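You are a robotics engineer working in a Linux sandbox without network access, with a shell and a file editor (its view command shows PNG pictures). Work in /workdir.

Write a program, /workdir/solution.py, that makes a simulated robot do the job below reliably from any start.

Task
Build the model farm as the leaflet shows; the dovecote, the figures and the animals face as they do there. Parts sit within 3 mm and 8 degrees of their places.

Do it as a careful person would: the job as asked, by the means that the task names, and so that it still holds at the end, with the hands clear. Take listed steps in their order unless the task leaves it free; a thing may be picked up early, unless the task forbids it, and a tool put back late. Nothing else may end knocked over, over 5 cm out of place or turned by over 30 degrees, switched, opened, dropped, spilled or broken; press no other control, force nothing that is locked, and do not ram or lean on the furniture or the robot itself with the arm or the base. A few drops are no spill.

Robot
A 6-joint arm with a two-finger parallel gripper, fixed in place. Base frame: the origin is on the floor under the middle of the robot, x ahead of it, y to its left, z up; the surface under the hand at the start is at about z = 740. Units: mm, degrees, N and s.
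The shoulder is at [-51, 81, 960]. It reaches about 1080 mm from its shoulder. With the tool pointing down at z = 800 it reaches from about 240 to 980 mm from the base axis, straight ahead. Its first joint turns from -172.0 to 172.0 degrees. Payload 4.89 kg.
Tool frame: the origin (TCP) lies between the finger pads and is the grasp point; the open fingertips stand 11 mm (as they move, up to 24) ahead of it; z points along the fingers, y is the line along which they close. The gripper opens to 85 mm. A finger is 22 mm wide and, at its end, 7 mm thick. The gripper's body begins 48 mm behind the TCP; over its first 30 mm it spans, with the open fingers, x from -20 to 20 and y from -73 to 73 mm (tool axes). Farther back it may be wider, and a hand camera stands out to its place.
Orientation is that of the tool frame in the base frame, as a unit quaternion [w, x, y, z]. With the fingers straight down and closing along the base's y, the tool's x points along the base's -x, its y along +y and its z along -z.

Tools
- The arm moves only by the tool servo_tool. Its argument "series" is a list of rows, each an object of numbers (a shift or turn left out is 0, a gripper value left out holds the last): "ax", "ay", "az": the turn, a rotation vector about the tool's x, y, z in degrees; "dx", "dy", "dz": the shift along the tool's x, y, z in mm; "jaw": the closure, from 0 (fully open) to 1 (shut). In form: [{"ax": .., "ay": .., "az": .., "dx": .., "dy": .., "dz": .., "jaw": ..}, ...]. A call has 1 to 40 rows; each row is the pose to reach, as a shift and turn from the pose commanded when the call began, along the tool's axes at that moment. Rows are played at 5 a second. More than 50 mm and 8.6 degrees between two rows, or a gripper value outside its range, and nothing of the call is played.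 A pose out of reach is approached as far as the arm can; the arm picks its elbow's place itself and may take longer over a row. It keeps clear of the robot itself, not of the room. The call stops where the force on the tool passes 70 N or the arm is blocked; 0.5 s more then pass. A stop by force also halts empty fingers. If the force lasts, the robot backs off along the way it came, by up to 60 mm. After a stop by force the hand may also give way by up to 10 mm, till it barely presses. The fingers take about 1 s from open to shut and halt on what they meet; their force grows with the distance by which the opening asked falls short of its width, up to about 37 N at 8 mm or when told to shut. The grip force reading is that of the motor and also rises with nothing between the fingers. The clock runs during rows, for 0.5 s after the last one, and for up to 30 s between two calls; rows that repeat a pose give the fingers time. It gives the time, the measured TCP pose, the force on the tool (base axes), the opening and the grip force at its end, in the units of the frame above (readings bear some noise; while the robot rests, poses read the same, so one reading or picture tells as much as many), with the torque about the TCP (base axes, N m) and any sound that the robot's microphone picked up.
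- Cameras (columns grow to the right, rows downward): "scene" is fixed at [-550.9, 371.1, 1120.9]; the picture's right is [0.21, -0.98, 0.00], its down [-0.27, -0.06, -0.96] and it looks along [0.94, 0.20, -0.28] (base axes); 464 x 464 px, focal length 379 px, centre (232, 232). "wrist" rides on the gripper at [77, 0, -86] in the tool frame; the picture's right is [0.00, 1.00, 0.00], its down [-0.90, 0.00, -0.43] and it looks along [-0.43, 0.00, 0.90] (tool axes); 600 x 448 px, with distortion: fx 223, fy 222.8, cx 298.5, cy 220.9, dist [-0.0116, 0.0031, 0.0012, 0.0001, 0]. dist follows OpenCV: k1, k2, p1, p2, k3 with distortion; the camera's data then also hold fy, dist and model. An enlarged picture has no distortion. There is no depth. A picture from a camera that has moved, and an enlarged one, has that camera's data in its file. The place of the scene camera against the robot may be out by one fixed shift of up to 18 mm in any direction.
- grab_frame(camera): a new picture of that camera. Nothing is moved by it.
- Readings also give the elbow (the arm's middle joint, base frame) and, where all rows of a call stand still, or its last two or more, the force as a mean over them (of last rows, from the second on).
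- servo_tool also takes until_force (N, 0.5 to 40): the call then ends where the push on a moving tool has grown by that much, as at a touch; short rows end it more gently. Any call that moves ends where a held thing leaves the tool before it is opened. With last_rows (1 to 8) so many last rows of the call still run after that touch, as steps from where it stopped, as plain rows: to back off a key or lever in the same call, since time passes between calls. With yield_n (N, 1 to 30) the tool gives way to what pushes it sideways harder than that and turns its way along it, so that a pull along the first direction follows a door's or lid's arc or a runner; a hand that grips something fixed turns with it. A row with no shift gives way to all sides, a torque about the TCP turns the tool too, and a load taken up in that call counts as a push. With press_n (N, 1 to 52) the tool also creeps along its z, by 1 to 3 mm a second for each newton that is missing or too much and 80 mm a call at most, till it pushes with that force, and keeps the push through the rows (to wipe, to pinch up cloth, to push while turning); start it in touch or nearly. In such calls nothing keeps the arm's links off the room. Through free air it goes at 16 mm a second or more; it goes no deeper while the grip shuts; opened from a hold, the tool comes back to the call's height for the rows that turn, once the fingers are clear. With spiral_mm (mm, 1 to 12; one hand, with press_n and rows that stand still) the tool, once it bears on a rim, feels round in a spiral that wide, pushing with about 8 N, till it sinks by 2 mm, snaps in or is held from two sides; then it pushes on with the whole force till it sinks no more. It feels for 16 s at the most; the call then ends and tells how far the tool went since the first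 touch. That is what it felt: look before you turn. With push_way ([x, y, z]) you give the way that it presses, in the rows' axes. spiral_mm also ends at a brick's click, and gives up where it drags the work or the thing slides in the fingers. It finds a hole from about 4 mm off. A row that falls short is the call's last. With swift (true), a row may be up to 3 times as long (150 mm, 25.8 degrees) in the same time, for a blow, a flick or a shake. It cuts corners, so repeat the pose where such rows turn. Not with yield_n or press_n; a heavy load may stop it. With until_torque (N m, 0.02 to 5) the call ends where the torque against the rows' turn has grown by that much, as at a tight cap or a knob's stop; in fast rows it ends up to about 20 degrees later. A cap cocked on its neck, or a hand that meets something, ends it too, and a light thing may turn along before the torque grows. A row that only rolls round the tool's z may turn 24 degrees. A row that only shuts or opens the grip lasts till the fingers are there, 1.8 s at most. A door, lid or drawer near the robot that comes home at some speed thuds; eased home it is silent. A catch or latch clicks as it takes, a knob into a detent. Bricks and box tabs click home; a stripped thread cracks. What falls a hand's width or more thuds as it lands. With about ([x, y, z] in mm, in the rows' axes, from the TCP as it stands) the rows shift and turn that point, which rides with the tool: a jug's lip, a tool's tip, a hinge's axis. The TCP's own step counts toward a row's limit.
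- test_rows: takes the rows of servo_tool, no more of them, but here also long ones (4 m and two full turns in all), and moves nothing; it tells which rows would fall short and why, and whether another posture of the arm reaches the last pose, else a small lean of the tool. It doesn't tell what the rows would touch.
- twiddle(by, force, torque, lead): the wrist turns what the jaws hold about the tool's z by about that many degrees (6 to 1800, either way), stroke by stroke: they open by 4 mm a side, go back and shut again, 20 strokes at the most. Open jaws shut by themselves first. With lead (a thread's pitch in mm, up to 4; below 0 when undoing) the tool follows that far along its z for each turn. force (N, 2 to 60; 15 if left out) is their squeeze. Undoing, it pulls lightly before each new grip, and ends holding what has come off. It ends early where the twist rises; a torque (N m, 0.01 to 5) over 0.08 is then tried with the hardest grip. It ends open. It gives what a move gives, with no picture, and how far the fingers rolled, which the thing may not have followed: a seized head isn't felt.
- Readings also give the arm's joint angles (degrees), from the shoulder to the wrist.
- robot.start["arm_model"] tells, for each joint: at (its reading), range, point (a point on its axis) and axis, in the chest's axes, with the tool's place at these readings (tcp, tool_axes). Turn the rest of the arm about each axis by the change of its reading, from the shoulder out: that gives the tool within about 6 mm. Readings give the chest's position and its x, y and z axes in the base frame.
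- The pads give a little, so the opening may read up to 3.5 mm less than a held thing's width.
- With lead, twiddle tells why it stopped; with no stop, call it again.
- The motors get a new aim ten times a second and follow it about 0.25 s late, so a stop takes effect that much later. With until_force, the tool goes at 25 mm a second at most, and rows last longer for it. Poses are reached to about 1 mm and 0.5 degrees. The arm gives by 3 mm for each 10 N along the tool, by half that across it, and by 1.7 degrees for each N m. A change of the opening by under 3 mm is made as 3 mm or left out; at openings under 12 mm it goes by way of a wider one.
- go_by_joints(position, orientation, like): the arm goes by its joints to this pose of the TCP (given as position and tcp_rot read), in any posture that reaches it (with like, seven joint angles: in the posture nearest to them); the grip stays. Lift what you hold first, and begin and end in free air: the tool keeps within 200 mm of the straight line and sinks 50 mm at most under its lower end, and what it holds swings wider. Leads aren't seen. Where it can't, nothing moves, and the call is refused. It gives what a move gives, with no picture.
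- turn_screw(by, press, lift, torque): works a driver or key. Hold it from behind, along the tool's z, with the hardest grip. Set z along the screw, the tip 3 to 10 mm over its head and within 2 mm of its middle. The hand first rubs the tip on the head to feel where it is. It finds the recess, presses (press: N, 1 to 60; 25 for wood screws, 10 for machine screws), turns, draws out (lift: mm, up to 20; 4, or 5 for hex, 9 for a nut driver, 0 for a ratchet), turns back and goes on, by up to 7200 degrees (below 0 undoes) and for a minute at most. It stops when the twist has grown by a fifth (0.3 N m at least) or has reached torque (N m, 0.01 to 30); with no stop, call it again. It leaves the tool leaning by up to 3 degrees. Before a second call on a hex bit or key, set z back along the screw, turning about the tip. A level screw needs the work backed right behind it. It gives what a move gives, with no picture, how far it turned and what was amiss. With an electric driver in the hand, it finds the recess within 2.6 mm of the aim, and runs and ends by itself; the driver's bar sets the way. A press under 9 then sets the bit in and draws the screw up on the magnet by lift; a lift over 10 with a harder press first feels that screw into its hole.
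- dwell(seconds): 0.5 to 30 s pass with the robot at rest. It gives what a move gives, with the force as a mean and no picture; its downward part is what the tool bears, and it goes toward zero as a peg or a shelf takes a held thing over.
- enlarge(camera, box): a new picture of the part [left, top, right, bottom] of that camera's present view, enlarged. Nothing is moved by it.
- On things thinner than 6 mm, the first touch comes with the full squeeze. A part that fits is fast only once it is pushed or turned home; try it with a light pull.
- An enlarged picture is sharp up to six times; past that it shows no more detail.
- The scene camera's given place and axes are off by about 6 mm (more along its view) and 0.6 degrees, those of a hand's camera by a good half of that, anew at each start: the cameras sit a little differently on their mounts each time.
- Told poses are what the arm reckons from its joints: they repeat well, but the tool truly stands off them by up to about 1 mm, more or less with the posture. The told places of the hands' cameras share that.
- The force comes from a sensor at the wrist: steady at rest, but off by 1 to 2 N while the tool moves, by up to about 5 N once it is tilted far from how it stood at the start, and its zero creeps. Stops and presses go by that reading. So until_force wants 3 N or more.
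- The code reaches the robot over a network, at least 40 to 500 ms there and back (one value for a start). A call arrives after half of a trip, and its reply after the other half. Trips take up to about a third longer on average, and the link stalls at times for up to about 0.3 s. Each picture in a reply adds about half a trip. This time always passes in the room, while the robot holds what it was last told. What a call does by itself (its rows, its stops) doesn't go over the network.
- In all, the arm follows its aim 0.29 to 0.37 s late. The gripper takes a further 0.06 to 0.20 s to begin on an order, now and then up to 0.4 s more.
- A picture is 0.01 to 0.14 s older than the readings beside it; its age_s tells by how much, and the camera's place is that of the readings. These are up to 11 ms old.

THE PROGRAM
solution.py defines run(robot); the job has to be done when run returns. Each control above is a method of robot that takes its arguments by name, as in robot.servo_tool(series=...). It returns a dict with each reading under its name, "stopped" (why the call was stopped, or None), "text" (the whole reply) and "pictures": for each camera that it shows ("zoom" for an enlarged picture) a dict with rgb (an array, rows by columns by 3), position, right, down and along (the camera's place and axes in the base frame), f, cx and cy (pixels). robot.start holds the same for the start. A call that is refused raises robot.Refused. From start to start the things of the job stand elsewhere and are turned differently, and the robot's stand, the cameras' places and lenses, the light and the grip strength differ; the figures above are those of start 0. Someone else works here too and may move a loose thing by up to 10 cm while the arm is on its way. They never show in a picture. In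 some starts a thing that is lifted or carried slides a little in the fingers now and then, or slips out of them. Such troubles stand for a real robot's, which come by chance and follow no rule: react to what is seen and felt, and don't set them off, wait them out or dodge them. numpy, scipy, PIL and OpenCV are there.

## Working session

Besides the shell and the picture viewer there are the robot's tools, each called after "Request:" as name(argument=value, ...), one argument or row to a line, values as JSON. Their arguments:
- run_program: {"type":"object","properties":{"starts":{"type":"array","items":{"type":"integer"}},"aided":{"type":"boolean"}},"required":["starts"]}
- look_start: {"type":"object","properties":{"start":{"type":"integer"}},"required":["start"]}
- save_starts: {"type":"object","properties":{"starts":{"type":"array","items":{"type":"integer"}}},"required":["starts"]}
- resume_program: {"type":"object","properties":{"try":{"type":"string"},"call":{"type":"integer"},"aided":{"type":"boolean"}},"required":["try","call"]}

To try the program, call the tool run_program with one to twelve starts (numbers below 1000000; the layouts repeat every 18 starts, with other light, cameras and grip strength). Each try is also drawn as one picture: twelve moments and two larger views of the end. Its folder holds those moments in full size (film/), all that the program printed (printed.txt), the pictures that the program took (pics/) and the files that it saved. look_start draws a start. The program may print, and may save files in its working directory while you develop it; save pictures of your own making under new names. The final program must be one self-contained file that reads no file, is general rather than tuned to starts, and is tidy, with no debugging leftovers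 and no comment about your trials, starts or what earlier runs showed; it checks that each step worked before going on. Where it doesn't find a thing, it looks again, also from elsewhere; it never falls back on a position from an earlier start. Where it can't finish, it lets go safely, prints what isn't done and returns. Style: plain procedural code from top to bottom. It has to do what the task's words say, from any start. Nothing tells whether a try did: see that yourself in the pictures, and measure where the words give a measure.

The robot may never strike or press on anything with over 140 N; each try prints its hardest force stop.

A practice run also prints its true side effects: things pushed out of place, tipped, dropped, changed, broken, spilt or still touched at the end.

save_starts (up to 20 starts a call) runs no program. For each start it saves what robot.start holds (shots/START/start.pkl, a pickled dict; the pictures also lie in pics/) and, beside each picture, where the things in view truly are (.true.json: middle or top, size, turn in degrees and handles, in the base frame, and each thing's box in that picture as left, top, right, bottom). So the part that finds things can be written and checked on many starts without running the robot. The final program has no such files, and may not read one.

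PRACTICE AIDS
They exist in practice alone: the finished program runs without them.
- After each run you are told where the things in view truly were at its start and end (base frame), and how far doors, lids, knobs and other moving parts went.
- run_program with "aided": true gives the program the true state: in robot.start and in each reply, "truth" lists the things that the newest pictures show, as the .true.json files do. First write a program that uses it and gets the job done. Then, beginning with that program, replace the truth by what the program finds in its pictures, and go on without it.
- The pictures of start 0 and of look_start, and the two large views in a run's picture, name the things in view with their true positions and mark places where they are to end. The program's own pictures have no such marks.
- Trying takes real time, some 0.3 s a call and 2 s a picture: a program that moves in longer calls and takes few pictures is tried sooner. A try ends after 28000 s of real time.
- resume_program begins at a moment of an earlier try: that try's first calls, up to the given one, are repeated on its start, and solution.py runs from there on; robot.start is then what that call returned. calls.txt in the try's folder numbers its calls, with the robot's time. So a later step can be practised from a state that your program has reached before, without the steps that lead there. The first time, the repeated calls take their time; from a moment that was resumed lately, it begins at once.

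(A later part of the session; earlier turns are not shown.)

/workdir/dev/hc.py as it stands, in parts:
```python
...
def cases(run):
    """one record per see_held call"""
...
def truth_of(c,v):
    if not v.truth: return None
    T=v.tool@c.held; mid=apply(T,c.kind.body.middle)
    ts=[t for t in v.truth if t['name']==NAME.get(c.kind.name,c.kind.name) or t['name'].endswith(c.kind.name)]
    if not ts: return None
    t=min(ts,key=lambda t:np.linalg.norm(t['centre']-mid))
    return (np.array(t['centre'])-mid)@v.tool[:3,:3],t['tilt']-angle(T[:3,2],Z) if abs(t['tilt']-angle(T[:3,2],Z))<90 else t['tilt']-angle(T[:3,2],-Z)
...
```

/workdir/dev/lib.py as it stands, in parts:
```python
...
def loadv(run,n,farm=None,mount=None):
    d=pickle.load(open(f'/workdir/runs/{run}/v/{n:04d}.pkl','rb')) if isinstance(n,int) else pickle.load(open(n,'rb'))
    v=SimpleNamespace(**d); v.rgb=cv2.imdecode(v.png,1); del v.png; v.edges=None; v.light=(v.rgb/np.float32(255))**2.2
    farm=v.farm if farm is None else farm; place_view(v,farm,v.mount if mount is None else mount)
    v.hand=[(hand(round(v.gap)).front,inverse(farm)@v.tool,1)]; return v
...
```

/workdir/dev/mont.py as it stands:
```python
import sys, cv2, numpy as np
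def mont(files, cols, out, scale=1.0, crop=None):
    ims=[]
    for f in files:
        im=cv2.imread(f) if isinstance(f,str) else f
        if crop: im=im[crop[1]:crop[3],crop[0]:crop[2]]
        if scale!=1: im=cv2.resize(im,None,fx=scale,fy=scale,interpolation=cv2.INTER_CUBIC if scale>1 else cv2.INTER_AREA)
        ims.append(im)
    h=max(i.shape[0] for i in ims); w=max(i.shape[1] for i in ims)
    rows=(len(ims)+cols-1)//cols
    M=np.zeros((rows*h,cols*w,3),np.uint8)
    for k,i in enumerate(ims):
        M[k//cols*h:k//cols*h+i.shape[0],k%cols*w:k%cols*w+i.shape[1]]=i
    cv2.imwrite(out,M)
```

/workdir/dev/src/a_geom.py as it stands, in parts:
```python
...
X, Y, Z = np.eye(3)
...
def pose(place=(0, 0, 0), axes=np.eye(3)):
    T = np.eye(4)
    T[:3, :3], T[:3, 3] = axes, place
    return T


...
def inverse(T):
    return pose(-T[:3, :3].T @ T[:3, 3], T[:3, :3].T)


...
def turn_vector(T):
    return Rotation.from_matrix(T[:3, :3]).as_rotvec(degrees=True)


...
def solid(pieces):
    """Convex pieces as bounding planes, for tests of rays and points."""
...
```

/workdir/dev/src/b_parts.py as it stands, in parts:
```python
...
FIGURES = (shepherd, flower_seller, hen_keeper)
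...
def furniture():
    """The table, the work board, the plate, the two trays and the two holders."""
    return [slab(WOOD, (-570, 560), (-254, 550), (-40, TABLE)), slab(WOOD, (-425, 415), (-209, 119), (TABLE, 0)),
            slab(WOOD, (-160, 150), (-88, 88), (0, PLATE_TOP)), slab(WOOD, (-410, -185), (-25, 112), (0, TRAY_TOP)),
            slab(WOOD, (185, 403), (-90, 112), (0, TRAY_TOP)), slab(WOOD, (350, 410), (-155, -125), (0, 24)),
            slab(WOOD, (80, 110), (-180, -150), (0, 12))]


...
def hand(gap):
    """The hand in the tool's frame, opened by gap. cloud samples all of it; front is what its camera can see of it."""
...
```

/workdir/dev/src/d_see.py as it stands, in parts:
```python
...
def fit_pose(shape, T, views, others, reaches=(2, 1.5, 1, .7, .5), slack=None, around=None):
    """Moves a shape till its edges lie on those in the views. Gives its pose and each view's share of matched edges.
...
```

```bash
cd /workdir/dev; python sm.py 022_start1807 022_start1810 | cut -c1-420
```

```text
== 022_start1807
100 short wall c1 w12 T1.00 g12.1 h1.00 h1.00 s0.88 d0.2 T1.00
156 short wall c19 w38 T0.91 g37.8 h1.00 h0.98 s0.81 d8.3 d9.8 d8.3 d9.9 d-0.1 T0.93
215 long wall c1 w12 T0.98 g12.1 h0.99 h0.99 s0.95 d-0.2 T1.00
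251 post c2 w14 T0.99 g14.0 h0.98 h0.98 s0.87 d9.5 SP-0.4 T0.86
289 post c2 w14 T1.00 g14.0 h0.98 h0.91 s0.83 d9.8 SP0.1 T0.96
323 donkey c6 w17 T0.97 g16.8 h0.86 h0.82 s0.88 d10.4 SP9.0 h0.91 h0.93 s0.91 d9.4 d9.4 d9.4 d9.2 d9.3 d9.4 d9.1 d9.6 d9.3 d8.8 d9.6 d9.1 d12.2 H#210:0.61>0.93[-0,0,6d] h0.81 s0.76 d1.5 T0.90
467 beam c3 w18 T0.77 g17.9 H#225:0.73>0.95[-1,2,-0d] h0.95 snan d-1.5 T0.94
503 barn roof c3 w18 T0.74 g17.9 h0.71 h0.59 s0.97 d6.6 SP5.6 h0.54 h0.55 s0.97 d5.8 d5.8 d5.8 d6.0 d5.7 d5.7 d5.8 d5.6 d5.8 d5.8 d5.8 d5.9 d5.8 h0.55 h0.50 s0.98 d5.8 d6.0 d5.9 d5.6 d5.6 d5.7 d5.9 d5.9 d5.6 d6.0 d5.6 d5.8 d5.6 h0.61 T0.75
727 barn roof c6 w18 T0.66 g17.9 !stopped in row 6: the held thing left the tool; the commande <barn roof 0.54F [ -27. -167. 20.] t0 y0> <barn roof 1.00 [ -27. -168. -0.] t0 y0>
762 barn roof c5 w18 T0.70 g17.9 h0.64 h0.54 s0.93 d0.3 T0.79
796 well c2 w38 T0.96 g37.8 h0.85 h1.00 s0.87 d-0.5 T1.00
834 dovecote foot c1 w48 T0.89 g48.0 h0.86 h0.88 s0.95 d7.4 SP-0.2 T0.93
887 canopy c13 w40 T0.93 g40.2 h0.99 h0.99 s0.76 d-1.7 T0.89
928 dovecote loft c1 w48 T0.96 g48.0 h0.97 h0.96 s0.61 d5.9 SP-0.4 T0.96
978 dovecote roof c3 w56 T0.90 g56.2 h0.80 h0.79 s0.91 d3.1 SP3.0 h0.79 h0.77 s1.00 d3.0 SP3.0 d3.2 SP3.5 d2.9 SP3.0 d3.0 SP2.7 d3.0 SP2.9 d3.3 SP2.9 d3.0 SP3.1 d2.8 SP2.5 d2.6 SP2.8 d10.3 d10.7 d2.5 SP3.0 d10.4 h0.80 h0.77 s0.92 d2.8 SP2.7 d2.6 SP2.4 d2.8 SP2.5 d2.4 SP2.6 d2.9 SP2.5 d10.5 d2.4 SP2.5 d2.6 SP2.3 d2.2 T0.91
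1487 finial c4 w14 T0.95 g14.0 h0.88 h0.92 s0.94 d0.3 T0.85
1523 cypress c12 w18 T0.90 g18.7 h0.86 d7.9 d-0.1 T0.96
1575 cypress c4 w24 T0.92 g24.2 h0.83 h0.73 s0.89 d0.0 T0.86
1610 sheep c2 w34 T0.92 g33.1 h0.86 h0.86 s0.82 d3.9 SP-0.3 T0.84
1661 shepherd c4 w19 T0.92 g19.1 h0.88 h0.88 s0.61 d0.2 T0.81
1696 flower seller c4 w14 T0.81 g13.3 h0.95 h0.93 s0.68 d8.2 SP-1.1 T0.67
1747 hen keeper c1 w19 T0.87 g19.5 h0.77 h0.88 s0.89 d0.2 T0.66
== 022_start1810
104 short wall c1 w12 T0.99 g12.0 h1.00 h1.00 s1.00 d0.4 T1.00
160 short wall c1 w38 T0.95 g40.7 h0.89 h0.92 s1.00 d0.2 T0.92
197 long wall c1 w12 T0.97 g12.0 h0.99 h0.99 s0.98 d0.4 T1.00
231 post c2 w14 T0.97 g14.0 h1.00 h0.95 s0.98 d6.3 SP-0.2 T0.96
271 post c2 w14 T1.00 g14.0 h0.97 h0.94 s0.99 d-0.1 T0.96
305 donkey c6 w17 T1.00 g16.8 h0.99 h0.95 s0.92 d0.2 T0.81
342 beam c8 w18 T0.89 g18.1 h0.94 h0.94 s0.87 d-0.1 T0.94
376 barn roof c3 w18 T0.82 g18.1 h0.75 h0.74 s1.00 d0.1 T0.85
410 well c2 w38 T1.00 g37.9 h0.98 h0.92 s1.00 d0.3 T1.00
443 dovecote foot c1 w48 T1.00 g48.0 h0.90 h0.93 s1.00 d8.4 SP0.1 T0.97
496 canopy c21 w40 T0.95 g39.6 h0.98 h0.99 s1.00 d-0.5 T0.51
533 dovecote loft c1 w48 T0.95 g48.0 h0.93 h0.94 s0.88 d0.5 T1.00
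564 dovecote roof c3 w56 T0.99 g56.0 h0.97 h0.94 s1.00 d0.5 T0.96
603 finial c5 w14 T0.97 g13.6 h0.81 h0.77 s0.97 d0.1 T0.85
641 cypress c10 w21 T0.85 g21.1 h0.72 h0.91 snan d10.5 d0.9 T0.86
693 cypress c5 w24 T0.94 g23.9 h0.78 h0.82 s0.99 d0.5 T0.87
734 sheep c2 w34 T0.98 g33.2 h0.83 h0.82 s0.99 d0.8 T0.81
769 shepherd c4 w19 T0.90 g19.2 h0.91 h0.91 s0.98 d1.6 T0.83
804 flower seller c4 w14 T0.82 g13.2 h0.96 h0.97 s0.88 d0.7 T0.80
838 hen keeper c1 w19 T0.88 g19.2 h0.94 h0.89 s1.00 d0.9 T0.75 <885 lost canopy 0.4 0.55> <canopy> <canopy 0.62 [ 55. -23. 28.] t27 y-0> <canopy> <canopy 0.49 [ 53. -26. 34.] t21 y-4> <canopy> <canopy 0.43 [335. 138. 26.] t12 y91> <canopy> <canopy 0.53 [ 59. -30. 28.] t21 y178> <no plan canopy> <canopy> <canopy 0.56 [ 44. -24. 28.] t25 y-179> <canopy> <canopy 0.51F [ 78. 135. 102.] t143 y85> <canopy> <canopy 0.50 [ 5
```

```bash
cd /workdir/dev; python sm.py 022_start1804 022_start1806 022_start1808 022_start1809 | grep -v -P '^\d+ [a-z ]+ c\d+ w\d+ T[\d.]+ g[\d.]+ h[\d.]+( h[\d.]+ s[\d.na]+)? d-?[01]\.\d T[\d.]+$' | cut -c1-420; python hc.py 022_start18{04,06,07,08,09,10} | cut -c1-900; grep -c routes ../runs/022*/trace.txt
```

```text
== 022_start1804
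148 short wall HOP c25 w38 T0.87 g38.1 h0.97
179 short wall c14 w38 T0.90 g38.1 h0.99 h0.96 s1.00 d2.2 T0.86
251 post c2 w14 T0.99 g14.1 h1.00 h0.96 s1.00 d8.2 SP-0.1 T0.96
397 barn roof c3 w18 T0.66 g18.0 h0.59 h0.62 s1.00 d2.0 T0.81
493 canopy c11 w40 T0.71 g39.9 H#235:0.78>1.00[-2,4,-0d] h1.00 s1.00 d-1.3 T0.97
== 022_start1806
115 short wall c1 w12 T1.00 g12.0 h1.00 h0.98 s1.00 d2.9 SP2.6 h0.97 h0.99 s0.99 d2.8 SP2.7 d11.8 d2.6 SP2.5 d12.4 d12.5 d12.7 d12.7 d2.8 SP2.6 d12.7 d12.5 d2.5 SP2.5 d12.7 d12.7 h0.99 h1.00 s0.81 d12.8 d12.7 d11.6 d12.3 d11.4 d12.5 d12.8 d10.8 d12.4 d12.3 d12.3 d12.6 d11.8 h0.98 T0.99
432 short wall c2 w12 T1.00 g12.0 h0.92 h0.92 s0.96 d2.3 SP2.1 T0.99
595 donkey c7 w17 T0.97 g17.2 h0.99 h0.97 s1.00 d8.0 SP-0.2 T0.68
686 barn roof c3 w18 T0.76 g18.0 !stopped in row 9: the held thing left the tool; the commande <barn roof 0.19 [-72. 30. 78.] t0 y-0> <barn roof 0.96 [-264. -82. 1.] t0 y84>
837 canopy c13 w40 T0.99 g40.4 h0.82 h0.97 s0.99 d14.2 SP-2.4 T0.82
930 dovecote roof c3 w56 T0.08 <dovecote roof -0.22 [ 285. -155. 0.] t0 y-90> <dovecote roof 1.19 [ 233. -126. 1.] t0 y-3>
1033 cypress c10 w21 T0.87 g21.1 h0.95 h1.00 snan d2.1 T0.85
1080 cypress c5 w24 T0.92 g24.0 h0.74 h0.85 s0.91 d3.9 SP1.4 T0.85
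== 022_start1808
163 short wall HOP c25 w38 T0.95 g38.1 h0.95
648 cypress c12 w19 T0.91 g19.2 h0.82 H#295:0.00>0.85[-3,13,-0d] snan d-12.7 T0.92
696 cypress c4 w24 T0.92 g24.0 h0.80 h0.75 s0.98 d10.2 SP7.9 h0.92 h0.81 s0.98 d8.0 d8.0 d8.1 d8.0 d8.0 d7.8 d-1.4 T0.88
798 sheep c2 w34 T0.98 g33.2 h0.59 H#352:0.58>0.86[0,0,-0d] s1.00 d1.1 T0.87
903 hen keeper c1 w19 T0.86 g19.2 h0.91 h0.89 s0.95 d9.5 SP1.2 T0.80
== 022_start1809
97 short wall c10 w12 T0.94 g12.1 h0.96 h0.97 s0.92 d8.0 SP0.1 T1.00
169 short wall c20 w38 T0.86 g38.1 H#86:0.63>0.93[0,2,2d] h0.80 s1.00 d2.9 SP2.8 d11.3 d12.5 d2.7 SP0.0 <short wall 0.35 [-18. 40. 10.] t0 y-2> <short wall 0.78 [-18. 40. 22.] t12 y-180>
259 short wall c1 w12 T0.80 g12.1 h0.88 h0.93 s0.98 d8.7 SP8.6 h0.89 h0.88 s0.81 d18.2 d8.3 d10.1 d11.8 d8.3 d10.6 d8.2 d13.1 d8.2 d8.4 d12.6 d13.6 d11.1 h0.91 h0.94 s0.98 d17.9 d8.3 d8.6 d8.5 d8.4 d8.7 d8.4 d8.6 d8.3 d8.4 d8.6 d8.4 d12.7 h0.90 T0.94
568 post c2 w14 T1.00 g14.1 h1.00 h0.93 s0.94 d9.3 SP-0.7 T0.96
605 donkey c6 w17 T0.97 g16.7 h0.83 h0.92 s1.00 d2.5 SP1.3 T0.83 <no plan beam> <slide [ -0. -10. 0.]> <694 lost donkey 0.4 0.76> <beam 0.68 [ -15. -226. 0.] t180 y179> <donkey 0.68 [-76. 25. 10.] t0 y0> <beam 1.11 [ -15. -236. -13.] t3 y-2> <donkey 0.34 [ -20. -235. 2.] t9 y-3>
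694 beam c9 w18 T0.94 g18.0 h0.81 H#318:0.72>0.92[0,3,-2d] s0.58 d8.0 SP7.1 h0.73 h0.78 snan d1.0 T0.89 <donkey 0.71 [-77. 25. 10.] t0 y1> <no plan donkey> <slide None>
871 canopy HOP c30 w4 T0.88 g4.4 h0.89
940 dovecote loft c1 w48 T0.18 <dovecote loft -0.16 [ 200. -149. 0.] t0 y-1> <dovecote loft 1.26 [ 154. -119. -0.] t0 y2>
1063 cypress c10 w21 T0.90 g21.1 h0.76 H#477:0.57>0.92[-1,4,-0d] snan d-3.7 T0.77
1157 sheep c2 w34 T0.95 g33.2 h0.78 h0.76 s0.96 d9.6 SP-0.2 T0.75
1226 flower seller c4 w14 T0.82 g13.2 h0.87 h0.86 s0.78 d7.9 SP0.0 T0.72
022_start1804 barn roof#190[1, 0, 2]t-0 canopy#235[-1, 0, 3]t2 canopy#237[-1, -1, 3]t2
022_start1806 short wall#78[0, 0, 2]t-0 short wall#80[0, 1, 2]t-1 short wall#196[0, 0, 2]t-0 finial#406[0, 0, -1]t4 finial#408[0, 0, 0]t4 cypress#437[0, 0, 3]t-0 cypress#439[0, 0, 3]t-0
022_start1807 post#129[0, 0, 2]t1 post#145[0, 0, 2]t0 donkey#159[2, 0, 2]t3 donkey#161[2, 0, 3]t3 donkey#167[5, 0, 4]t9 donkey#169[5, 1, 3]t7 donkey#210[5, 1, 3]t7 donkey#212[4, 1, 2]t-5 beam#225[-1, 0, 2]t-0 beam#227[-1, 0, 2]t-0 barn roof#240[-1, 0, 8]t-0 barn roof#242[0, 0, 8]t0 barn roof#248[-1, 0, 7]t1 barn roof#250[-1, 0, 8]t0 barn roof#291[-1, 0, 7]t1 barn roof#293[-1, 0, 8]t-1 barn roof#334[-1, -1, 7]t-1 barn roof#362[1, 0, 2]t-0 barn roof#364[2, 0, 2]t-0 dovecote foot#392[1, 1, 2]t-0 dovecote foot#394[1, 0, 2]t-0 canopy#408[0, 1, 0]t2 dovecote loft#423[-1, 0, 2]t-0 dovecote loft#425[-1, 0, 2]t1 dovecote roof#439[1, 0, 5]t-0 dovecote roof#441[1, 0, 4]t0 dovecote roof#447[1, 0, 5]t-0 dovecote roof#449[1, 0, 5]t-0 dovecote roof#500[1, 1, 4]t-0 dovecote roof#502[1, 0, 4]t-0 finial#546[-1, 0, 2]t1
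022_start1808 cypress#317[-2, 0, -2]t3 cypress#319[-2, 0, -2]t3
022_start1809 short wall#86[0, 0, 5]t1 short wall#88[0, 0, 5]t-1 short wall#120[0, 0, 8]t-0 short wall#122[-1, 0, 8]t-0 short wall#128[-1, 0, 8]t1 short wall#130[-1, 0, 8]t-0 short wall#171[-1, 0, 9]t-0 short wall#173[0, 1, 8]t-0 short wall#214[-1, 0, 8]t1 donkey#287[0, 0, 2]t2 donkey#289[-1, 0, 2]t-0 finial#459[-1, 0, 0]t5 finial#461[0, 0, 0]t5
022_start1810 beam#161[-2, 0, -1]t-0 dovecote foot#206[-2, 0, -1]t-0 dovecote foot#208[-2, -1, -1]t0 canopy#222[-1, 0, -1]t2
../runs/022_start1804/trace.txt:0
../runs/022_start1806/trace.txt:0
../runs/022_start1807/trace.txt:0
../runs/022_start1808/trace.txt:0
../runs/022_start1809/trace.txt:2
../runs/022_start1810/trace.txt:11
```

```bash
cd /workdir/dev; for r in 022_start18{04,06,07,08,09,10}; do echo == $r; grep -B3 "\] spiral" ../runs/$r/trace.txt | grep -v "^--" | python -c "
import sys,re
d=''
for l in sys.stdin:
    if '] down' in l: d=l.split()[0][1:]+' d'+l.split()[-1]
    if 'spiral_mm' in l: t=l.split('}')[1].strip()
    if '] spiral' in l: print(d,'->',l.split()[-1],t[:190])
" | awk '{k=$5$6$7$8$9$10$11$12; c[k]++; if (c[k]<=3) print}'; done
```

```text
== 022_start1804
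282s d8.24 -> -0.06 stopped in row 4: it sank and bears again, or is held from two sides; the commanded pose is now the measured one ['the tool went since the first touch: [0.6, 0.0, 0.2]', 'stopped in row 4: i
== 022_start1806
169s d2.92 -> 2.62 ['the tool went since the first touch: [-1.7, -0.8, -0.2]']
201s d2.79 -> 2.7 stopped in row 4: it sank and bears again, or is held from two sides; the commanded pose is now the measured one ['the tool went since the first touch: [0.9, -1.8, 0.1]', 'stopped in row 4: 
222s d2.59 -> 2.5 stopped in row 4: it sank and bears again, or is held from two sides; the commanded pose is now the measured one ['the tool went since the first touch: [1.3, -1.8, 0.1]', 'stopped in row 4: 
259s d2.79 -> 2.6 stopped in row 4: it sank and bears again, or is held from two sides; the commanded pose is now the measured one ['the tool went since the first touch: [-0.1, -1.7, 0.1]', 'stopped in row 4:
460s d2.33 -> 2.06 ['the tool went since the first touch: [-2.3, -4.7, 0.0]']
627s d8.01 -> -0.23 ['the tool went since the first touch: [-1.4, 0.3, -0.3]']
869s d14.16 -> -2.44 ['the tool went since the first touch: [0.0, -3.2, -2.3]']
1117s d3.9 -> 1.39 ['the tool went since the first touch: [-2.8, -0.5, -2.1]']
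== 022_start1807
280s d9.54 -> -0.38 stopped in row 4: it sank and bears again, or is held from two sides; the commanded pose is now the measured one ['the tool went since the first touch: [0.2, 0.7, -9.8]', 'stopped in row 4: 
315s d9.76 -> 0.08 stopped in row 4: it sank and bears again, or is held from two sides; the commanded pose is now the measured one ['the tool went since the first touch: [0.3, 1.0, -9.8]', 'stopped in row 4: 
353s d10.36 -> 8.98 ['the tool went since the first touch: [-0.2, 1.8, -1.4]']
530s d6.61 -> 5.61 ['the tool went since the first touch: [1.7, -0.5, -0.1]']
864s d7.43 -> -0.17 ['the tool went since the first touch: [-1.6, 0.0, -0.4]']
956s d5.89 -> -0.41 ['the tool went since the first touch: [-0.5, 0.8, 0.0]']
1009s d3.12 -> 3.01 ['the tool went since the first touch: [-1.0, -2.7, 0.2]']
1039s d3.04 -> 2.95 ['the tool went since the first touch: [-1.9, -0.3, 0.3]']
1063s d3.24 -> 3.45 ['the tool went since the first touch: [-2.3, -0.4, 0.6]']
1088s d2.94 -> 3.04 ['the tool went since the first touch: [1.6, 2.1, 0.2]']
1113s d2.95 -> 2.66 ['the tool went since the first touch: [-1.9, 1.0, 0.0]']
1137s d3.04 -> 2.85 ['the tool went since the first touch: [1.5, 2.6, 0.2]']
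1162s d3.34 -> 2.94 ['the tool went since the first touch: [-0.4, -2.4, 0.3]']
1186s d2.95 -> 3.14 ['the tool went since the first touch: [-2.2, -0.6, 0.5]']
1210s d2.84 -> 2.54 ['the tool went since the first touch: [0.3, 1.6, -0.1]']
1235s d2.64 -> 2.76 ['the tool went since the first touch: [0.0, 2.8, 0.3]']
1270s d2.54 -> 2.96 ['the tool went since the first touch: [-1.4, 1.3, 0.4]']
1305s d2.76 -> 2.67 ['the tool went since the first touch: [0.1, 1.7, 0.0]']
1330s d2.56 -> 2.36 ['the tool went since the first touch: [1.3, 1.6, 0.1]']
1354s d2.76 -> 2.47 ['the tool went since the first touch: [0.0, 2.6, 0.2]']
1378s d2.36 -> 2.58 ['the tool went since the first touch: [-0.2, 2.6, 0.6]']
1403s d2.87 -> 2.47 ['the tool went since the first touch: [-1.7, 1.9, 0.1]']
1433s d2.36 -> 2.47 ['the tool went since the first touch: [-2.2, 1.0, 0.3]']
1458s d2.56 -> 2.27 ['the tool went since the first touch: [-2.7, 1.6, 0.0]']
1638s d3.86 -> -0.27 ['the tool went since the first touch: [-1.0, -2.3, -0.4]']
1724s d8.24 -> -1.06 ['the tool went since the first touch: [0.6, 0.7, -0.7]']
== 022_start1808
726s d10.17 -> 7.93 ['the tool went since the first touch: [-1.3, -1.9, -1.9]']
930s d9.49 -> 1.19 stopped in row 4: it sank and bears again, or is held from two sides; the commanded pose is now the measured one ['the tool went since the first touch: [1.1, 0.9, 0.2]', 'stopped in row 4: i
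== 022_start1809
147s d8.0 -> 0.05 ['the tool went since the first touch: [0.6, 2.8, 0.2]']
200s d2.88 -> 2.76 ['the tool went since the first touch: [1.4, 1.1, -0.3]']
234s d2.71 -> 0.02 stopped in row 4: the held thing left the tool; the commanded pose is now the measured one ['the tool went since the first touch: [1.9, 0.9, -2.2]', 'stopped in row 4: the held thing left th
284s d8.69 -> 8.61 ['the tool went since the first touch: [-2.7, -1.6, 0.1]']
595s d9.27 -> -0.74 stopped in row 4: it sank and bears again, or is held from two sides; the commanded pose is now the measured one ['the tool went since the first touch: [0.5, 1.5, -9.8]', 'stopped in row 4: 
637s d2.53 -> 1.29 ['the tool went since the first touch: [0.5, 1.1, -0.9]']
722s d7.97 -> 7.07 ['the tool went since the first touch: [1.3, -0.5, -0.3]']
1185s d9.56 -> -0.24 stopped in row 4: it sank and bears again, or is held from two sides; the commanded pose is now the measured one ['the tool went since the first touch: [0.4, 1.1, -9.7]', 'stopped in row 4: 
1253s d7.91 -> 0.02 stopped in row 4: it sank and bears again, or is held from two sides; the commanded pose is now the measured one ['the tool went since the first touch: [-1.3, -1.7, 0.3]', 'stopped in row 4:
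== 022_start1810
260s d6.32 -> -0.17 stopped in row 4: it sank and bears again, or is held from two sides; the commanded pose is now the measured one ['the tool went since the first touch: [-0.5, 0.6, 0.1]', 'stopped in row 4: 
472s d8.41 -> 0.11 ['the tool went since the first touch: [-1.9, -0.9, -0.3]']
```

View /workdir/runs/022_start1810/film.png

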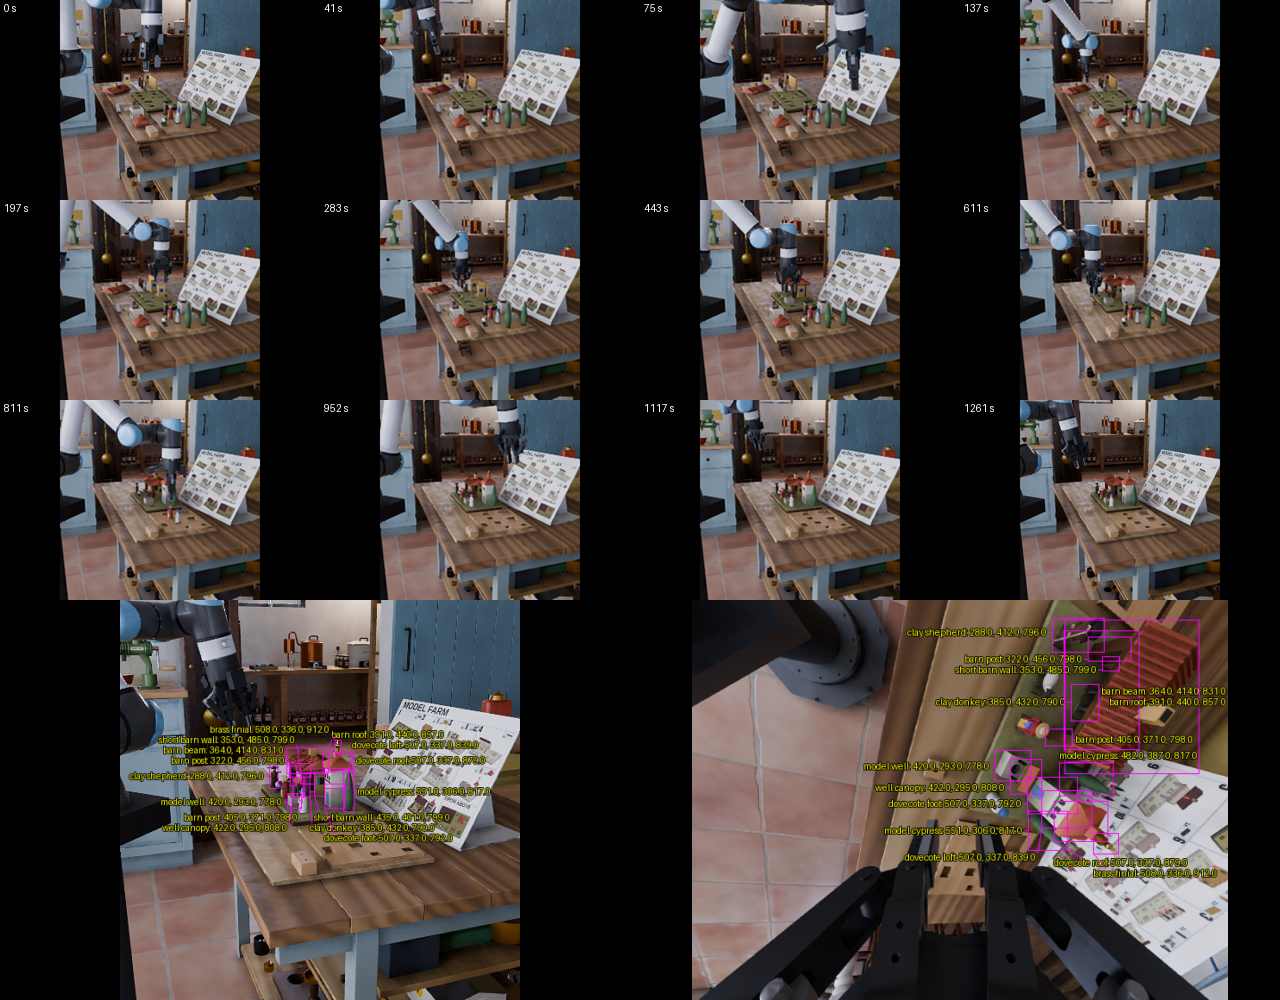

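```bash
cd /workdir/dev; cat > t19.py <<'E'
from lib import *
for run in sorted(glob.glob('/workdir/runs/02[12]_*')):
    row=[]; last=None
    for f in sorted(glob.glob(run+'/v/*.pkl')):
        d=pickle.load(open(f,'rb')); t={x['name']:x for x in d['truth'] or []}
        if 'well canopy' in t and 'model well' in t:
            o=(np.array(t['well canopy']['centre'])-t['model well']['centre'])@d['farm'][:3,:3]
            if np.linalg.norm(o[:2])<10:
                k=(tuple(o.round(0).astype(int).tolist()),round(t['well canopy']['tilt']))
                if k!=last: row.append(f"#{f[-8:-4]}{k[0]}t{k[1]}")
                last=k
    print(run[14:],*row[:7])
E
python t19.py; grep -A22 "PLAN canopy" ../runs/022_start1810/trace.txt | cut -c1-200; grep "PLAN barn roof" ../runs/022*/trace.txt | cut -c12-150
```

```text
021_start0 #0249(0, 4, 63)t5 #0251(1, 1, 47)t0 #0256(0, 0, 30)t0 #0356(1, 1, 30)t0
021_start14 #0292(-1, 0, 62)t2 #0294(-1, 1, 47)t2 #0299(0, 1, 31)t3 #0426(-1, 1, 31)t3
021_start16 #0235(-1, -2, 64)t2 #0237(-1, 2, 50)t9 #0243(1, -2, 66)t0 #0245(0, 0, 49)t1 #0250(0, 1, 30)t0
021_start2 #0233(1, -1, 64)t1 #0235(0, 0, 48)t1 #0240(1, -1, 30)t0
021_start3 #0276(2, 1, 65)t0 #0278(2, 1, 48)t0 #0283(0, 0, 30)t0
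021_start9
022_start1804 #0235(-1, -2, 61)t2 #0237(0, 0, 49)t2 #0242(1, 1, 30)t0
022_start1806 #0350(0, -1, 64)t1 #0352(0, 0, 46)t1 #0358(0, -1, 31)t4 #0453(0, -1, 31)t5
022_start1807 #0408(0, 0, 65)t2 #0410(-1, 2, 49)t1 #0415(0, 0, 30)t0 #0538(-1, 1, 30)t0 #0602(0, 0, 30)t0
022_start1808 #0233(1, 1, 63)t1 #0235(1, 1, 47)t1 #0240(0, 0, 30)t0 #0301(1, 1, 30)t0 #0317(0, 0, 30)t0 #0403(1, 1, 30)t0
022_start1809 #0404(1, -1, 65)t1 #0406(1, -1, 47)t1 #0411(0, 0, 30)t0
022_start1810 #0222(2, 1, 65)t2 #0224(0, -1, 48)t0 #0229(0, 3, 30)t7
[496s real 720 cpu 52] PLAN canopy True 21.16 40 16 [ -0.   -18.72  50.33] y [-1. -0. -0.] z [ 0.    0.5  -0.87] from [ 513.78 -199.8   -10.17] to [ 49.65 -51.15  28.  ]
  mv t=502.5 at [ 436.68 -191.17   50.33] err [1.12 1.87 1.26] [ 0.27  0.06 -0.51] F [ 1.13 -1.78  0.03] gap 57.3 0.1   
  snap 216
[502s real 728 cpu 52] there canopy [0.95] [-0.04 -0.23  0.  ] [-0.   -0.   -0.12]
  mv t=505.9 at [ 465.25 -196.34   21.33] err [-0.5  -0.57 -0.17] [-0.13  0.03 -0.13] F [ 1.21 -2.19 -1.1 ] gap 57.3 0.1 {'until_force': 5}  
  mv t=508.1 at [ 468.79 -195.91   18.73] err [ 0.09  0.13 -0.08] [-0.13  0.03 -0.13] F [ 0.94 -1.45 -0.63] gap 57.3 0.0 {'until_force': 5}  
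  mv t=510.1 at [ 468.79 -195.91   18.83] err [0. 0. 0.] [0. 0. 0.] F [ 0.96 -1.48 -0.53] gap 39.6 30.2 {'jaw': 0}  
[510s real 734 cpu 52] gripped canopy True 40 39.6
  mv t=512.1 at [ 468.51 -196.34   38.23] err [-0.28 -0.42 -0.6 ] [0. 0. 0.] F [ 1.21 -1.62 -0.8 ] gap 39.6 29.8   
  mv t=518.9 at [ 49.93 -67.76 112.33] err [0.42 2.15 0.06] [ 0.2  -0.04  0.27] F [-1.5  -0.93 -1.32] gap 39.6 29.6   
  snap 222
[519s real 746 cpu 52] held canopy 0 0.98 0.98 [ 0.02 -0.28 -0.15] [0.2  1.12 0.02] HELD [0.0, -0.8663, -0.4995, 8.8592, -1.0, 0.0, 0.0, -0.0, 0.0, 0.4995, -0.8663, 52.9122]
  mv t=521.6 at [ 49.3  -70.8   95.53] err [ 0.07 -0.99  0.38] [-0.02 -0.07 -0.11] F [-0.69 -1.44 -1.54] gap 39.6 29.6 {'until_force': 4}  
  snap 224
[522s real 750 cpu 52] held canopy 0 0.99 0.99 [-0.16  0.24 -0.09] [-0.17  0.1  -0.06] HELD [0.0004, -0.8564, -0.5163, 9.9086, -1.0, -0.0021, 0.0027, -0.4587, -0.0034, 0.5163, -0.8564, 52.5818]
[522s real 750 cpu 52] seat [1.] [-0.81  0.41  0.02] -0.05
  mv t=523.2 at [ 48.52 -69.32  94.33] err [-0.13  0.17 -0.19] [-0.21  0.03 -0.2 ] F [-1.13 -1.28 -2.  ] gap 39.6 29.7   
  mv t=529.2 at [ 48.66 -69.32  77.53] err [0.02 0.17 5.01] [ 0.07 -0.02  0.25] F [-1.62 -1.35 -0.9 ] gap 39.6 29.7 {'until_force': 4} stopped in row 26: the force on the tool changed by as much as wa
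[529s real 762 cpu 52] down -0.48
  mv t=530.8 at [ 48.66 -69.32  77.63] err [0. 0. 0.] [0. 0. 0.] F [-1.56 -1.5  -1.36] gap 46.3 0.1 {'jaw': np.int64(46)}  
  mv t=533.3 at [ 48.63 -92.86 116.63] err [ 0.2  -0.23  0.51] [0. 0. 0.] F [-1.02 -1.35 -2.74] gap 46.3 0.1   
  snap 229
[533s real 770 cpu 52] plate [0.91] [-0.73 -2.53 -0.  ] -0.39
_start1804/trace.txt:[397s real 520 cpu 44] PLAN barn roof True 3.07 18 16 [ 0.    0.   57.29] y [0. 1. 0.] z [ 0.  0. -1.] from [-282.38 -
_start1806/trace.txt:[686s real 961 cpu 47] PLAN barn roof True 3.07 18 16 [ 0.    0.   57.29] y [0. 1. 0.] z [ 0.  0. -1.] from [-336.98 -
_start1806/trace.txt:[725s real 1004 cpu 50] PLAN barn roof True 3.07 18 16 [ 0.    0.   57.29] y [0. 1. 0.] z [ 0.  0. -1.] from [-264.57 
_start1807/trace.txt:[503s real 716 cpu 46] PLAN barn roof True 3.07 18 16 [ 0.    0.   57.29] y [0. 1. 0.] z [ 0.  0. -1.] from [-283.01 -
_start1807/trace.txt:[727s real 1088 cpu 50] PLAN barn roof True 5.5 18 16 [ 0.    0.   66.29] y [-0. -1. -0.] z [ 0.  0. -1.] from [ -26.2
_start1807/trace.txt:[762s real 1124 cpu 52] PLAN barn roof True 5.49 18 16 [ 0.    0.   66.29] y [-0. -1. -0.] z [ 0.  0. -1.] from [ -26.
_start1808/trace.txt:[407s real 550 cpu 46] PLAN barn roof True 3.07 18 16 [ 0.    0.   57.29] y [-0. -1. -0.] z [ 0.  0. -1.] from [-269. 
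_start1809/trace.txt:[770s real 1092 cpu 60] PLAN barn roof True 3.07 18 16 [ 0.    0.   57.29] y [0. 1. 0.] z [ 0.  0. -1.] from [-270.02 
_start1810/trace.txt:[376s real 516 cpu 43] PLAN barn roof True 3.07 18 16 [ 0.    0.   57.29] y [0. 1. 0.] z [ 0.  0. -1.] from [-262.93 -
```

```bash
cd /workdir/dev; cat > t20.py <<'E'
from hc import *
for run in sys.argv[1:]:
    row=[]
    for c in cases(run):
        v=loadv(run,c.snap); t=truth_of(c,v)
        if t is not None and c.first:
            g=-Z@v.tool[:3,:3]; row.append(f"{c.kind.name[:9]}[{t[0][0]:.1f},{t[0][2]:.1f}]"+(f"t{t[1]:.0f}" if abs(t[1])>1.4 else '')+(f"g{np.degrees(np.arctan2(g[0],g[2])):.0f}" if abs(g[0])>.1 else ''))
    print(run,*row)
E
python t20.py 022_start18{04,06,07,08,09,10} 021_start{0,2,3}; grep -B8 -A3 "left the tool" ../runs/022_start1806/trace.txt | cut -c1-330
```

```text
022_start1804 short wal[1.2,0.3]g60 short wal[-0.2,0.0] short wal[0.4,0.9]g45 long wall[0.3,-0.0] post[0.9,0.0] post[0.7,-0.3] donkey[0.8,0.5] beam[0.5,0.5] barn roof[1.4,1.8] well[-1.0,0.7] dovecote [0.3,0.6] canopy[-1.5,3.0]t2g-30 dovecote [0.1,0.2] dovecote [-0.6,-0.1] finial[-0.0,0.1] cypress[-0.6,0.3]g-15 cypress[-0.9,0.3]g15
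022_start1806 short wal[0.5,-0.9] short wal[0.1,-0.9] short wal[0.3,2.1] long wall[1.0,-0.9] post[0.6,-0.1] post[0.3,-1.3] donkey[0.9,-0.7] beam[0.7,-0.9] barn roof[0.1,-0.3] well[-0.6,-0.8] dovecote [0.4,-0.2] canopy[1.6,0.5]g60 dovecote [-0.0,-1.0] dovecote [0.1,-0.4] finial[-0.2,-1.1]t4 cypress[-0.4,0.7]g-15 cypress[0.1,2.8]g15
022_start1807 short wal[-0.6,1.5] short wal[-1.2,1.1]g-60 long wall[-0.4,1.6] post[0.0,1.1] post[-0.4,1.4] donkey[1.7,2.5]t3 beam[-1.1,2.2] barn roof[-0.6,7.9] barn roof[0.9,2.4] well[-0.8,1.2] dovecote [0.6,2.0] canopy[-0.4,0.2]t2g-60 dovecote [-0.8,2.2] dovecote [1.4,4.9] finial[-0.9,2.3] cypress[1.7,1.1] cypress[1.2,1.4]g15
022_start1808 short wal[0.2,-0.2] short wal[0.1,-0.4] short wal[-0.5,-0.1]g-45 long wall[-0.3,-0.2] post[0.2,0.1] post[-0.3,-0.6] donkey[0.1,-0.6] beam[0.2,-0.8] barn roof[-0.6,0.1] well[-0.2,0.0] dovecote [-0.2,0.1] canopy[0.1,-0.2]g44 dovecote [-0.3,-0.5] dovecote [0.0,-0.3] finial[0.9,-0.5]t2 cypress[0.2,0.3]g-15 cypress[-0.6,0.2]g15
022_start1809 short wal[-0.5,-0.1]g45 short wal[-0.3,4.8]g-60 short wal[-0.1,8.0] short wal[0.2,0.2] long wall[1.0,0.5] post[0.1,0.7] post[0.7,-1.2] donkey[-0.3,2.0]t2 beam[0.0,-0.0] barn roof[0.5,0.9] well[0.9,0.0] dovecote [-1.4,-0.0] canopy[0.2,-0.8]g-50 canopy[0.2,-0.2]g-45 dovecote [-0.8,-0.6] dovecote [-0.8,-0.6] finial[-1.2,0.1]t5 cypress[-0.6,-0.3]g-15 cypress[-0.1,-0.4]g15
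022_start1810 short wal[-0.5,-1.4] short wal[-0.5,-0.8] long wall[1.6,-1.1] post[0.1,-1.4] post[-1.1,-1.4] donkey[1.6,-1.4] beam[-1.9,-0.8]g15 barn roof[0.2,-1.0] well[1.2,-0.3] dovecote [-2.1,-0.6] canopy[-0.8,-1.0]t2g30 dovecote [-0.8,-0.5] dovecote [-0.2,-1.0] finial[-0.3,-1.2] cypress[-1.3,0.1]g-15 cypress[-0.6,-0.1]g15
021_start0 short wal[1.6,0.6] short wal[-0.7,0.7]g45 short wal[-0.3,-0.1]g-15 short wal[0.2,1.4]g45 long wall[0.4,1.2] post[-0.6,1.2] post[0.5,1.0] donkey[-0.6,1.3] beam[-0.1,1.4] barn roof[-0.7,0.2] well[0.1,0.5] dovecote [-0.2,0.5] canopy[-2.5,2.9]t5g30 dovecote [0.2,0.7] dovecote [0.2,0.2] finial[0.3,0.9] cypress[-1.0,0.3]g-15 cypress[0.2,0.8]g15
021_start2 short wal[-0.1,-0.9] short wal[0.7,-0.5] long wall[-0.2,-1.0] post[-1.8,-0.7] post[0.2,-0.7] donkey[-0.4,-0.7] beam[0.3,-1.3]g-15 barn roof[0.4,-1.4] well[0.5,-0.3] dovecote [-0.5,-0.6] canopy[0.6,-2.4]t4 canopy[0.1,0.1]g46 dovecote [-0.4,-1.1] dovecote [0.6,-1.4] finial[-0.5,-0.9]t3 cypress[-0.8,-1.0]g-15 cypress[-0.4,-0.9]g15
021_start3 short wal[-0.5,-1.3] short wal[-0.2,-0.4] long wall[0.5,-1.0] post[-0.8,-1.5] post[-0.5,-0.1] donkey[0.4,-0.6] beam[-1.2,-0.0]g-60 beam[-0.4,-0.9]g45 barn roof[-0.3,-0.8] well[0.4,-0.4] dovecote [-1.8,-0.6] canopy[-0.3,-1.1]g-15 dovecote [-0.8,-0.1] dovecote [-1.3,-0.4] finial[-0.8,-1.1] cypress[0.5,-0.3]g-15 cypress[-1.6,0.6]g15
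  mv t=692.4 at [-337.34 -122.5   101.38] err [-0.36  1.54 -0.91] [ 0.36 -0.3   0.15] F [-0.53 -0.15  0.31] gap 34.0 0.0   
  snap 282
[692s real 967 cpu 47] there barn roof [0.76] [0.23 0.04 0.  ] [-0.   -0.    0.34]
  mv t=696.3 at [-336.77 -124.34   61.98] err [-0.02 -0.34  0.69] [-0.16  0.02  0.01] F [-0.35 -0.07  0.7 ] gap 34.0 0.0 {'until_force': 5}  
  mv t=698.8 at [-336.84 -124.27   57.78] err [-0.09 -0.26  0.49] [-0.16  0.02  0.01] F [-0.16 -0.31  0.51] gap 34.0 0.0 {'until_force': 5}  
  mv t=701.0 at [-336.84 -124.12   56.88] err [0. 0. 0.] [0. 0. 0.] F [-0.3  -0.12  0.43] gap 18.0 33.1 {'jaw': 0}  
[701s real 974 cpu 47] gripped barn roof True 18 18.0
  mv t=703.3 at [-337.05 -124.48   76.98] err [-0.21 -0.35  0.1 ] [0. 0. 0.] F [ 0.07  0.07 -0.7 ] gap 18.0 32.5   
  mv t=705.9 at [-234.88  -64.73  157.78] err [-162.31  -95.67   -4.1 ] [  0.09   0.48 -71.23] F [-0.49 -0.07  0.7 ] gap 0.0 26.7  stopped in row 9: the held thing left the tool; the commanded pose is now the measured one ['stopped in row 9: the held thing left the tool; the commanded pose is now the measured one']
  mv t=708.0 at [-234.52  -64.65  157.98] err [0. 0. 0.] [0. 0. 0.] F [-0.66 -0.16  0.23] gap 24.0 0.0 {'jaw': np.int64(24)}  
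  mv t=710.7 at [-234.17  -64.58  202.88] err [ 0.09 -0.19 -0.1 ] [0. 0. 0.] F [-0.22  0.01  0.02] gap 24.0 0.0   
  mv t=714.0 at [-435.06  -84.46  219.68] err [ 0.87 -0.18 -0.18] [ 0.04  0.2  -0.04] F [0.28 0.28 0.58] gap 24.0 0.0   
```

```bash
cd /workdir/dev; cat > t21.py <<'E'
import os; os.environ['OMP_NUM_THREADS']=os.environ['OPENBLAS_NUM_THREADS']='1'
from hc import *
cv2.setNumThreads(1)
F=solid(furniture()); out=[]
for run in sys.argv[2:]:
    seen={}
    for c in cases(run):
        key=id(c.held) if not c.first else None
        n=seen[id(c.held)]=seen.get(id(c.held),0)+1
        if n>2: continue
        v=loadv(run,c.snap); tool=v.hand[0][1]; k=c.kind; others=[(F,np.eye(4),-.1)]+c.placed
        twist=1.5 if k.build in (finial,cypress,*FIGURES) else .3; rock=3 if k.build is sheep else .3
        rec=dict(run=run,snap=c.snap,name=k.name,first=c.first,truth=truth_of(c,v),held=c.held,tool=tool,fits={})
        for var,slack in (('t',(.15,.3,.03,rock,.3,twist)),('l',(.5,.5,.03,rock,1.5,twist))):
            rows=[]
            for d in range(-8,11):
                T0=tool@pose(d*Z)@c.held
                T,sh=fit_pose(k.true,T0,[v],others,(1.3,.8,.5),slack,tool)
                D=inverse(tool)@T@inverse(c.held)
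                rows.append((d,sh[0],*D[:3,3],*turn_vector(D)))
            rec['fits'][var]=np.array(rows)
        out.append(rec)
pickle.dump(out,open(f'/tmp/h{sys.argv[1]}.pkl','wb'))
E
(time python t21.py 0 022_start18{04,06,07,08,09} > /tmp/o0.txt 2>&1 &  time python t21.py 1 022_start1810 021_start{0,2,3,14,16}; wait) 2>&1 | grep real; cat /tmp/o0.txt
```

```text
real	1m21.490s
real	1m33.096s
```

```bash
cd /workdir/dev; cat > t22.py <<'E'
import pickle,numpy as np,sys,collections
np.set_printoptions(suppress=True,linewidth=220,precision=2)
R=pickle.load(open('/tmp/h0.pkl','rb'))+pickle.load(open('/tmp/h1.pkl','rb'))
bias={}
for run in set(r['run'] for r in R): bias[run]=np.median([r['truth'][0][2] for r in R if r['run']==run and r['truth']])
for r in R: r['s']=r['truth'][0][2]-bias[r['run']] if r['truth'] else 0
if __name__=='__main__':
  by=collections.defaultdict(list)
  for r in R:
    if abs(r['s'])<1.6: by[r['name']].append(r)
  for var in 'tl':
    print(var,' d=',np.arange(-8,11,2))
    for n,rs in by.items():
        S=np.array([r['fits'][var][:,1] for r in rs]); S=np.nan_to_num(S); am=S.argmax(1)-8
        print(f'{n:14s}{len(rs):3d}',(100*np.median(S,0)[::2]).astype(int),'best',np.percentile(am,[5,25,50,75,95]).round(0))
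  for r in R:
    if abs(r['s'])>=1.6: print(r['run'][4:],r['snap'],r['name'],f"{r['s']:.1f}",(100*np.nan_to_num(r['fits']['t'][6:,1])).astype(int))
E
python t22.py
```

```text
t  d= [-8 -6 -4 -2  0  2  4  6  8 10]
short wall     48 [63 68 80 81 92 83 70 66 64 61] best [-4. -1.  0.  0.  1.]
long wall      22 [75 78 85 97 99 98 81 74 59 55] best [-2. -2. -1.  0.  1.]
post           44 [43 50 62 71 76 69 70 67 64 62] best [-3. -1.  0.  1.  3.]
donkey         21 [64 65 76 89 92 78 72 67 67 67] best [-3. -1.  0.  0.  3.]
beam           23 [62 65 65 65 85 82 75 65 56 54] best [-1.  0.  1.  1.  2.]
barn roof      21 [49 52 56 53 56 54 46 47 43 46] best [-8. -1.  0.  1.  2.]
well           22 [50 49 52 64 81 60 52 48 48 51] best [0. 0. 0. 0. 1.]
dovecote foot  22 [67 61 65 82 82 61 60 59 60 72] best [-2. -1. -1.  0.  1.]
dovecote loft  22 [56 50 46 56 96 47 42 47 52 50] best [-1.  0.  0.  0.  1.]
dovecote roof  20 [41 44 45 53 86 48 41 37 36 39] best [-1. -1.  0.  0.  1.]
finial         22 [52 54 65 69 82 72 67 64 69 68] best [-1. -1.  0.  1. 10.]
cypress        39 [54 61 60 66 63 63 61 56 50 52] best [-6. -2.  0.  3.  5.]
sheep          25 [45 50 58 76 69 61 53 50 48 57] best [-3. -2. -2. -1.  7.]
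shepherd       22 [46 55 66 89 72 66 60 58 50 44] best [-3. -2. -2. -2. -1.]
flower seller  22 [54 58 64 83 88 69 60 56 55 59] best [-2. -1. -0.  0.  0.]
hen keeper     22 [34 36 48 71 71 52 43 41 42 50] best [-2. -1. -1.  0.  3.]
canopy         22 [56 49 56 63 87 68 60 52 55 55] best [-2.  0.  0.  1.  3.]
l  d= [-8 -6 -4 -2  0  2  4  6  8 10]
short wall     48 [64 77 82 91 96 88 81 70 68 70] best [-3. -1.  0.  0.  1.]
long wall      22 [77 81 85 99 99 97 81 76 59 56] best [-3. -2. -2. -1.  1.]
post           44 [43 59 74 83 93 82 76 74 68 67] best [-1. -0.  0.  0.  1.]
donkey         21 [70 77 87 91 95 88 77 73 70 68] best [-4. -1.  0.  1.  3.]
beam           23 [65 66 73 67 92 93 81 69 58 56] best [0. 0. 1. 2. 3.]
barn roof      21 [52 57 59 57 62 58 54 52 49 48] best [-5. -1.  0.  1.  2.]
well           22 [52 52 58 68 84 66 53 51 53 53] best [-1.  0.  1.  1.  1.]
dovecote foot  22 [68 64 70 85 91 70 59 60 73 75] best [-2. -1.  0.  0.  1.]
dovecote loft  22 [57 52 50 78 93 67 47 50 59 56] best [0. 0. 0. 0. 1.]
dovecote roof  20 [44 46 48 72 95 57 44 40 42 44] best [-1.  0.  0.  0.  0.]
finial         22 [53 56 67 78 82 76 67 65 70 72] best [-2. -1.  0.  1.  7.]
cypress        39 [60 62 67 74 72 71 63 57 57 53] best [-5. -3.  0.  2.  5.]
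sheep          25 [45 50 71 78 78 66 51 53 49 57] best [-3. -2. -1.  0.  1.]
shepherd       22 [49 60 82 90 88 73 66 61 50 46] best [-3. -2. -2. -1. -0.]
flower seller  22 [63 62 78 85 89 87 62 58 58 60] best [-1.  0.  1.  1.  1.]
hen keeper     22 [42 49 75 79 89 80 49 42 49 54] best [-1.  0.  0.  0.  2.]
canopy         22 [57 52 59 67 98 82 65 51 57 55] best [-1.  0.  0.  1.  4.]
start1804 235 canopy 2.6 [38 76 78 60 61 33 32 31 49 55 29 31 33]
start1804 237 canopy 2.2 [33 37 76 63 61 21 29 27 27 27 28 48 50]
start1806 72 short wall 2.1 [88 89 90 97 97 93 96 96 96 96 95 87 80]
start1806 196 short wall 2.6 [ 82  87  90  91 100  84  87  87  83  87  85  86  82]
start1806 424 cypress 1.7 [64 72 90 72 72 45 23  7 52 53 50 42 73]
start1806 437 cypress 3.3 [55 73 72 77 74 70 65 55 45 43 49 54 53]
start1806 439 cypress 3.1 [75 76 64 75 71 79 72 60 53 54 49 48 53]
start1807 240 barn roof 6.2 [52 55 53 56 65 58 59 55 62 51 49 56 55]
start1807 242 barn roof 6.2 [49 51 51 53 60 58 47 51 59 53 46 59 52]
start1807 439 dovecote roof 3.1 [55 52 49 55 61 73 56 48 55 50 52 50 43]
start1807 441 dovecote roof 2.2 [57 51 53 61 55 69 43 47 47 47 47 52 48]
start1809 86 short wall 4.8 [37 36 39 46 60 68 79 83 70 38 29 24 26]
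start1809 88 short wall 4.8 [34 36 39 59 61 70 68 81 60 47 37 29 31]
start1809 120 short wall 8.0 [ 87  89  91  91  88  87  86  87  83  97 100  93  90]
start1809 122 short wall 8.4 [ 91  97  96  87  94  91  89  88  96  96 100  96  96]
start1809 287 donkey 1.9 [81 85 81 90 90 85 76 83 82 85 77 71 55]
start1809 289 donkey 1.9 [89 87 80 85 84 80 79 85 79 71 72 64 60]
start0 249 canopy 2.1 [46 43 49 65 58 46 56 56 51 57 57 52 51]
start0 251 canopy 2.2 [61 60 56 72 64 41 49 48 61 55 56 55 48]
start16 176 barn roof 1.9 [42 43 59 43 42 49 43 33 36 35 36 39 34]
```

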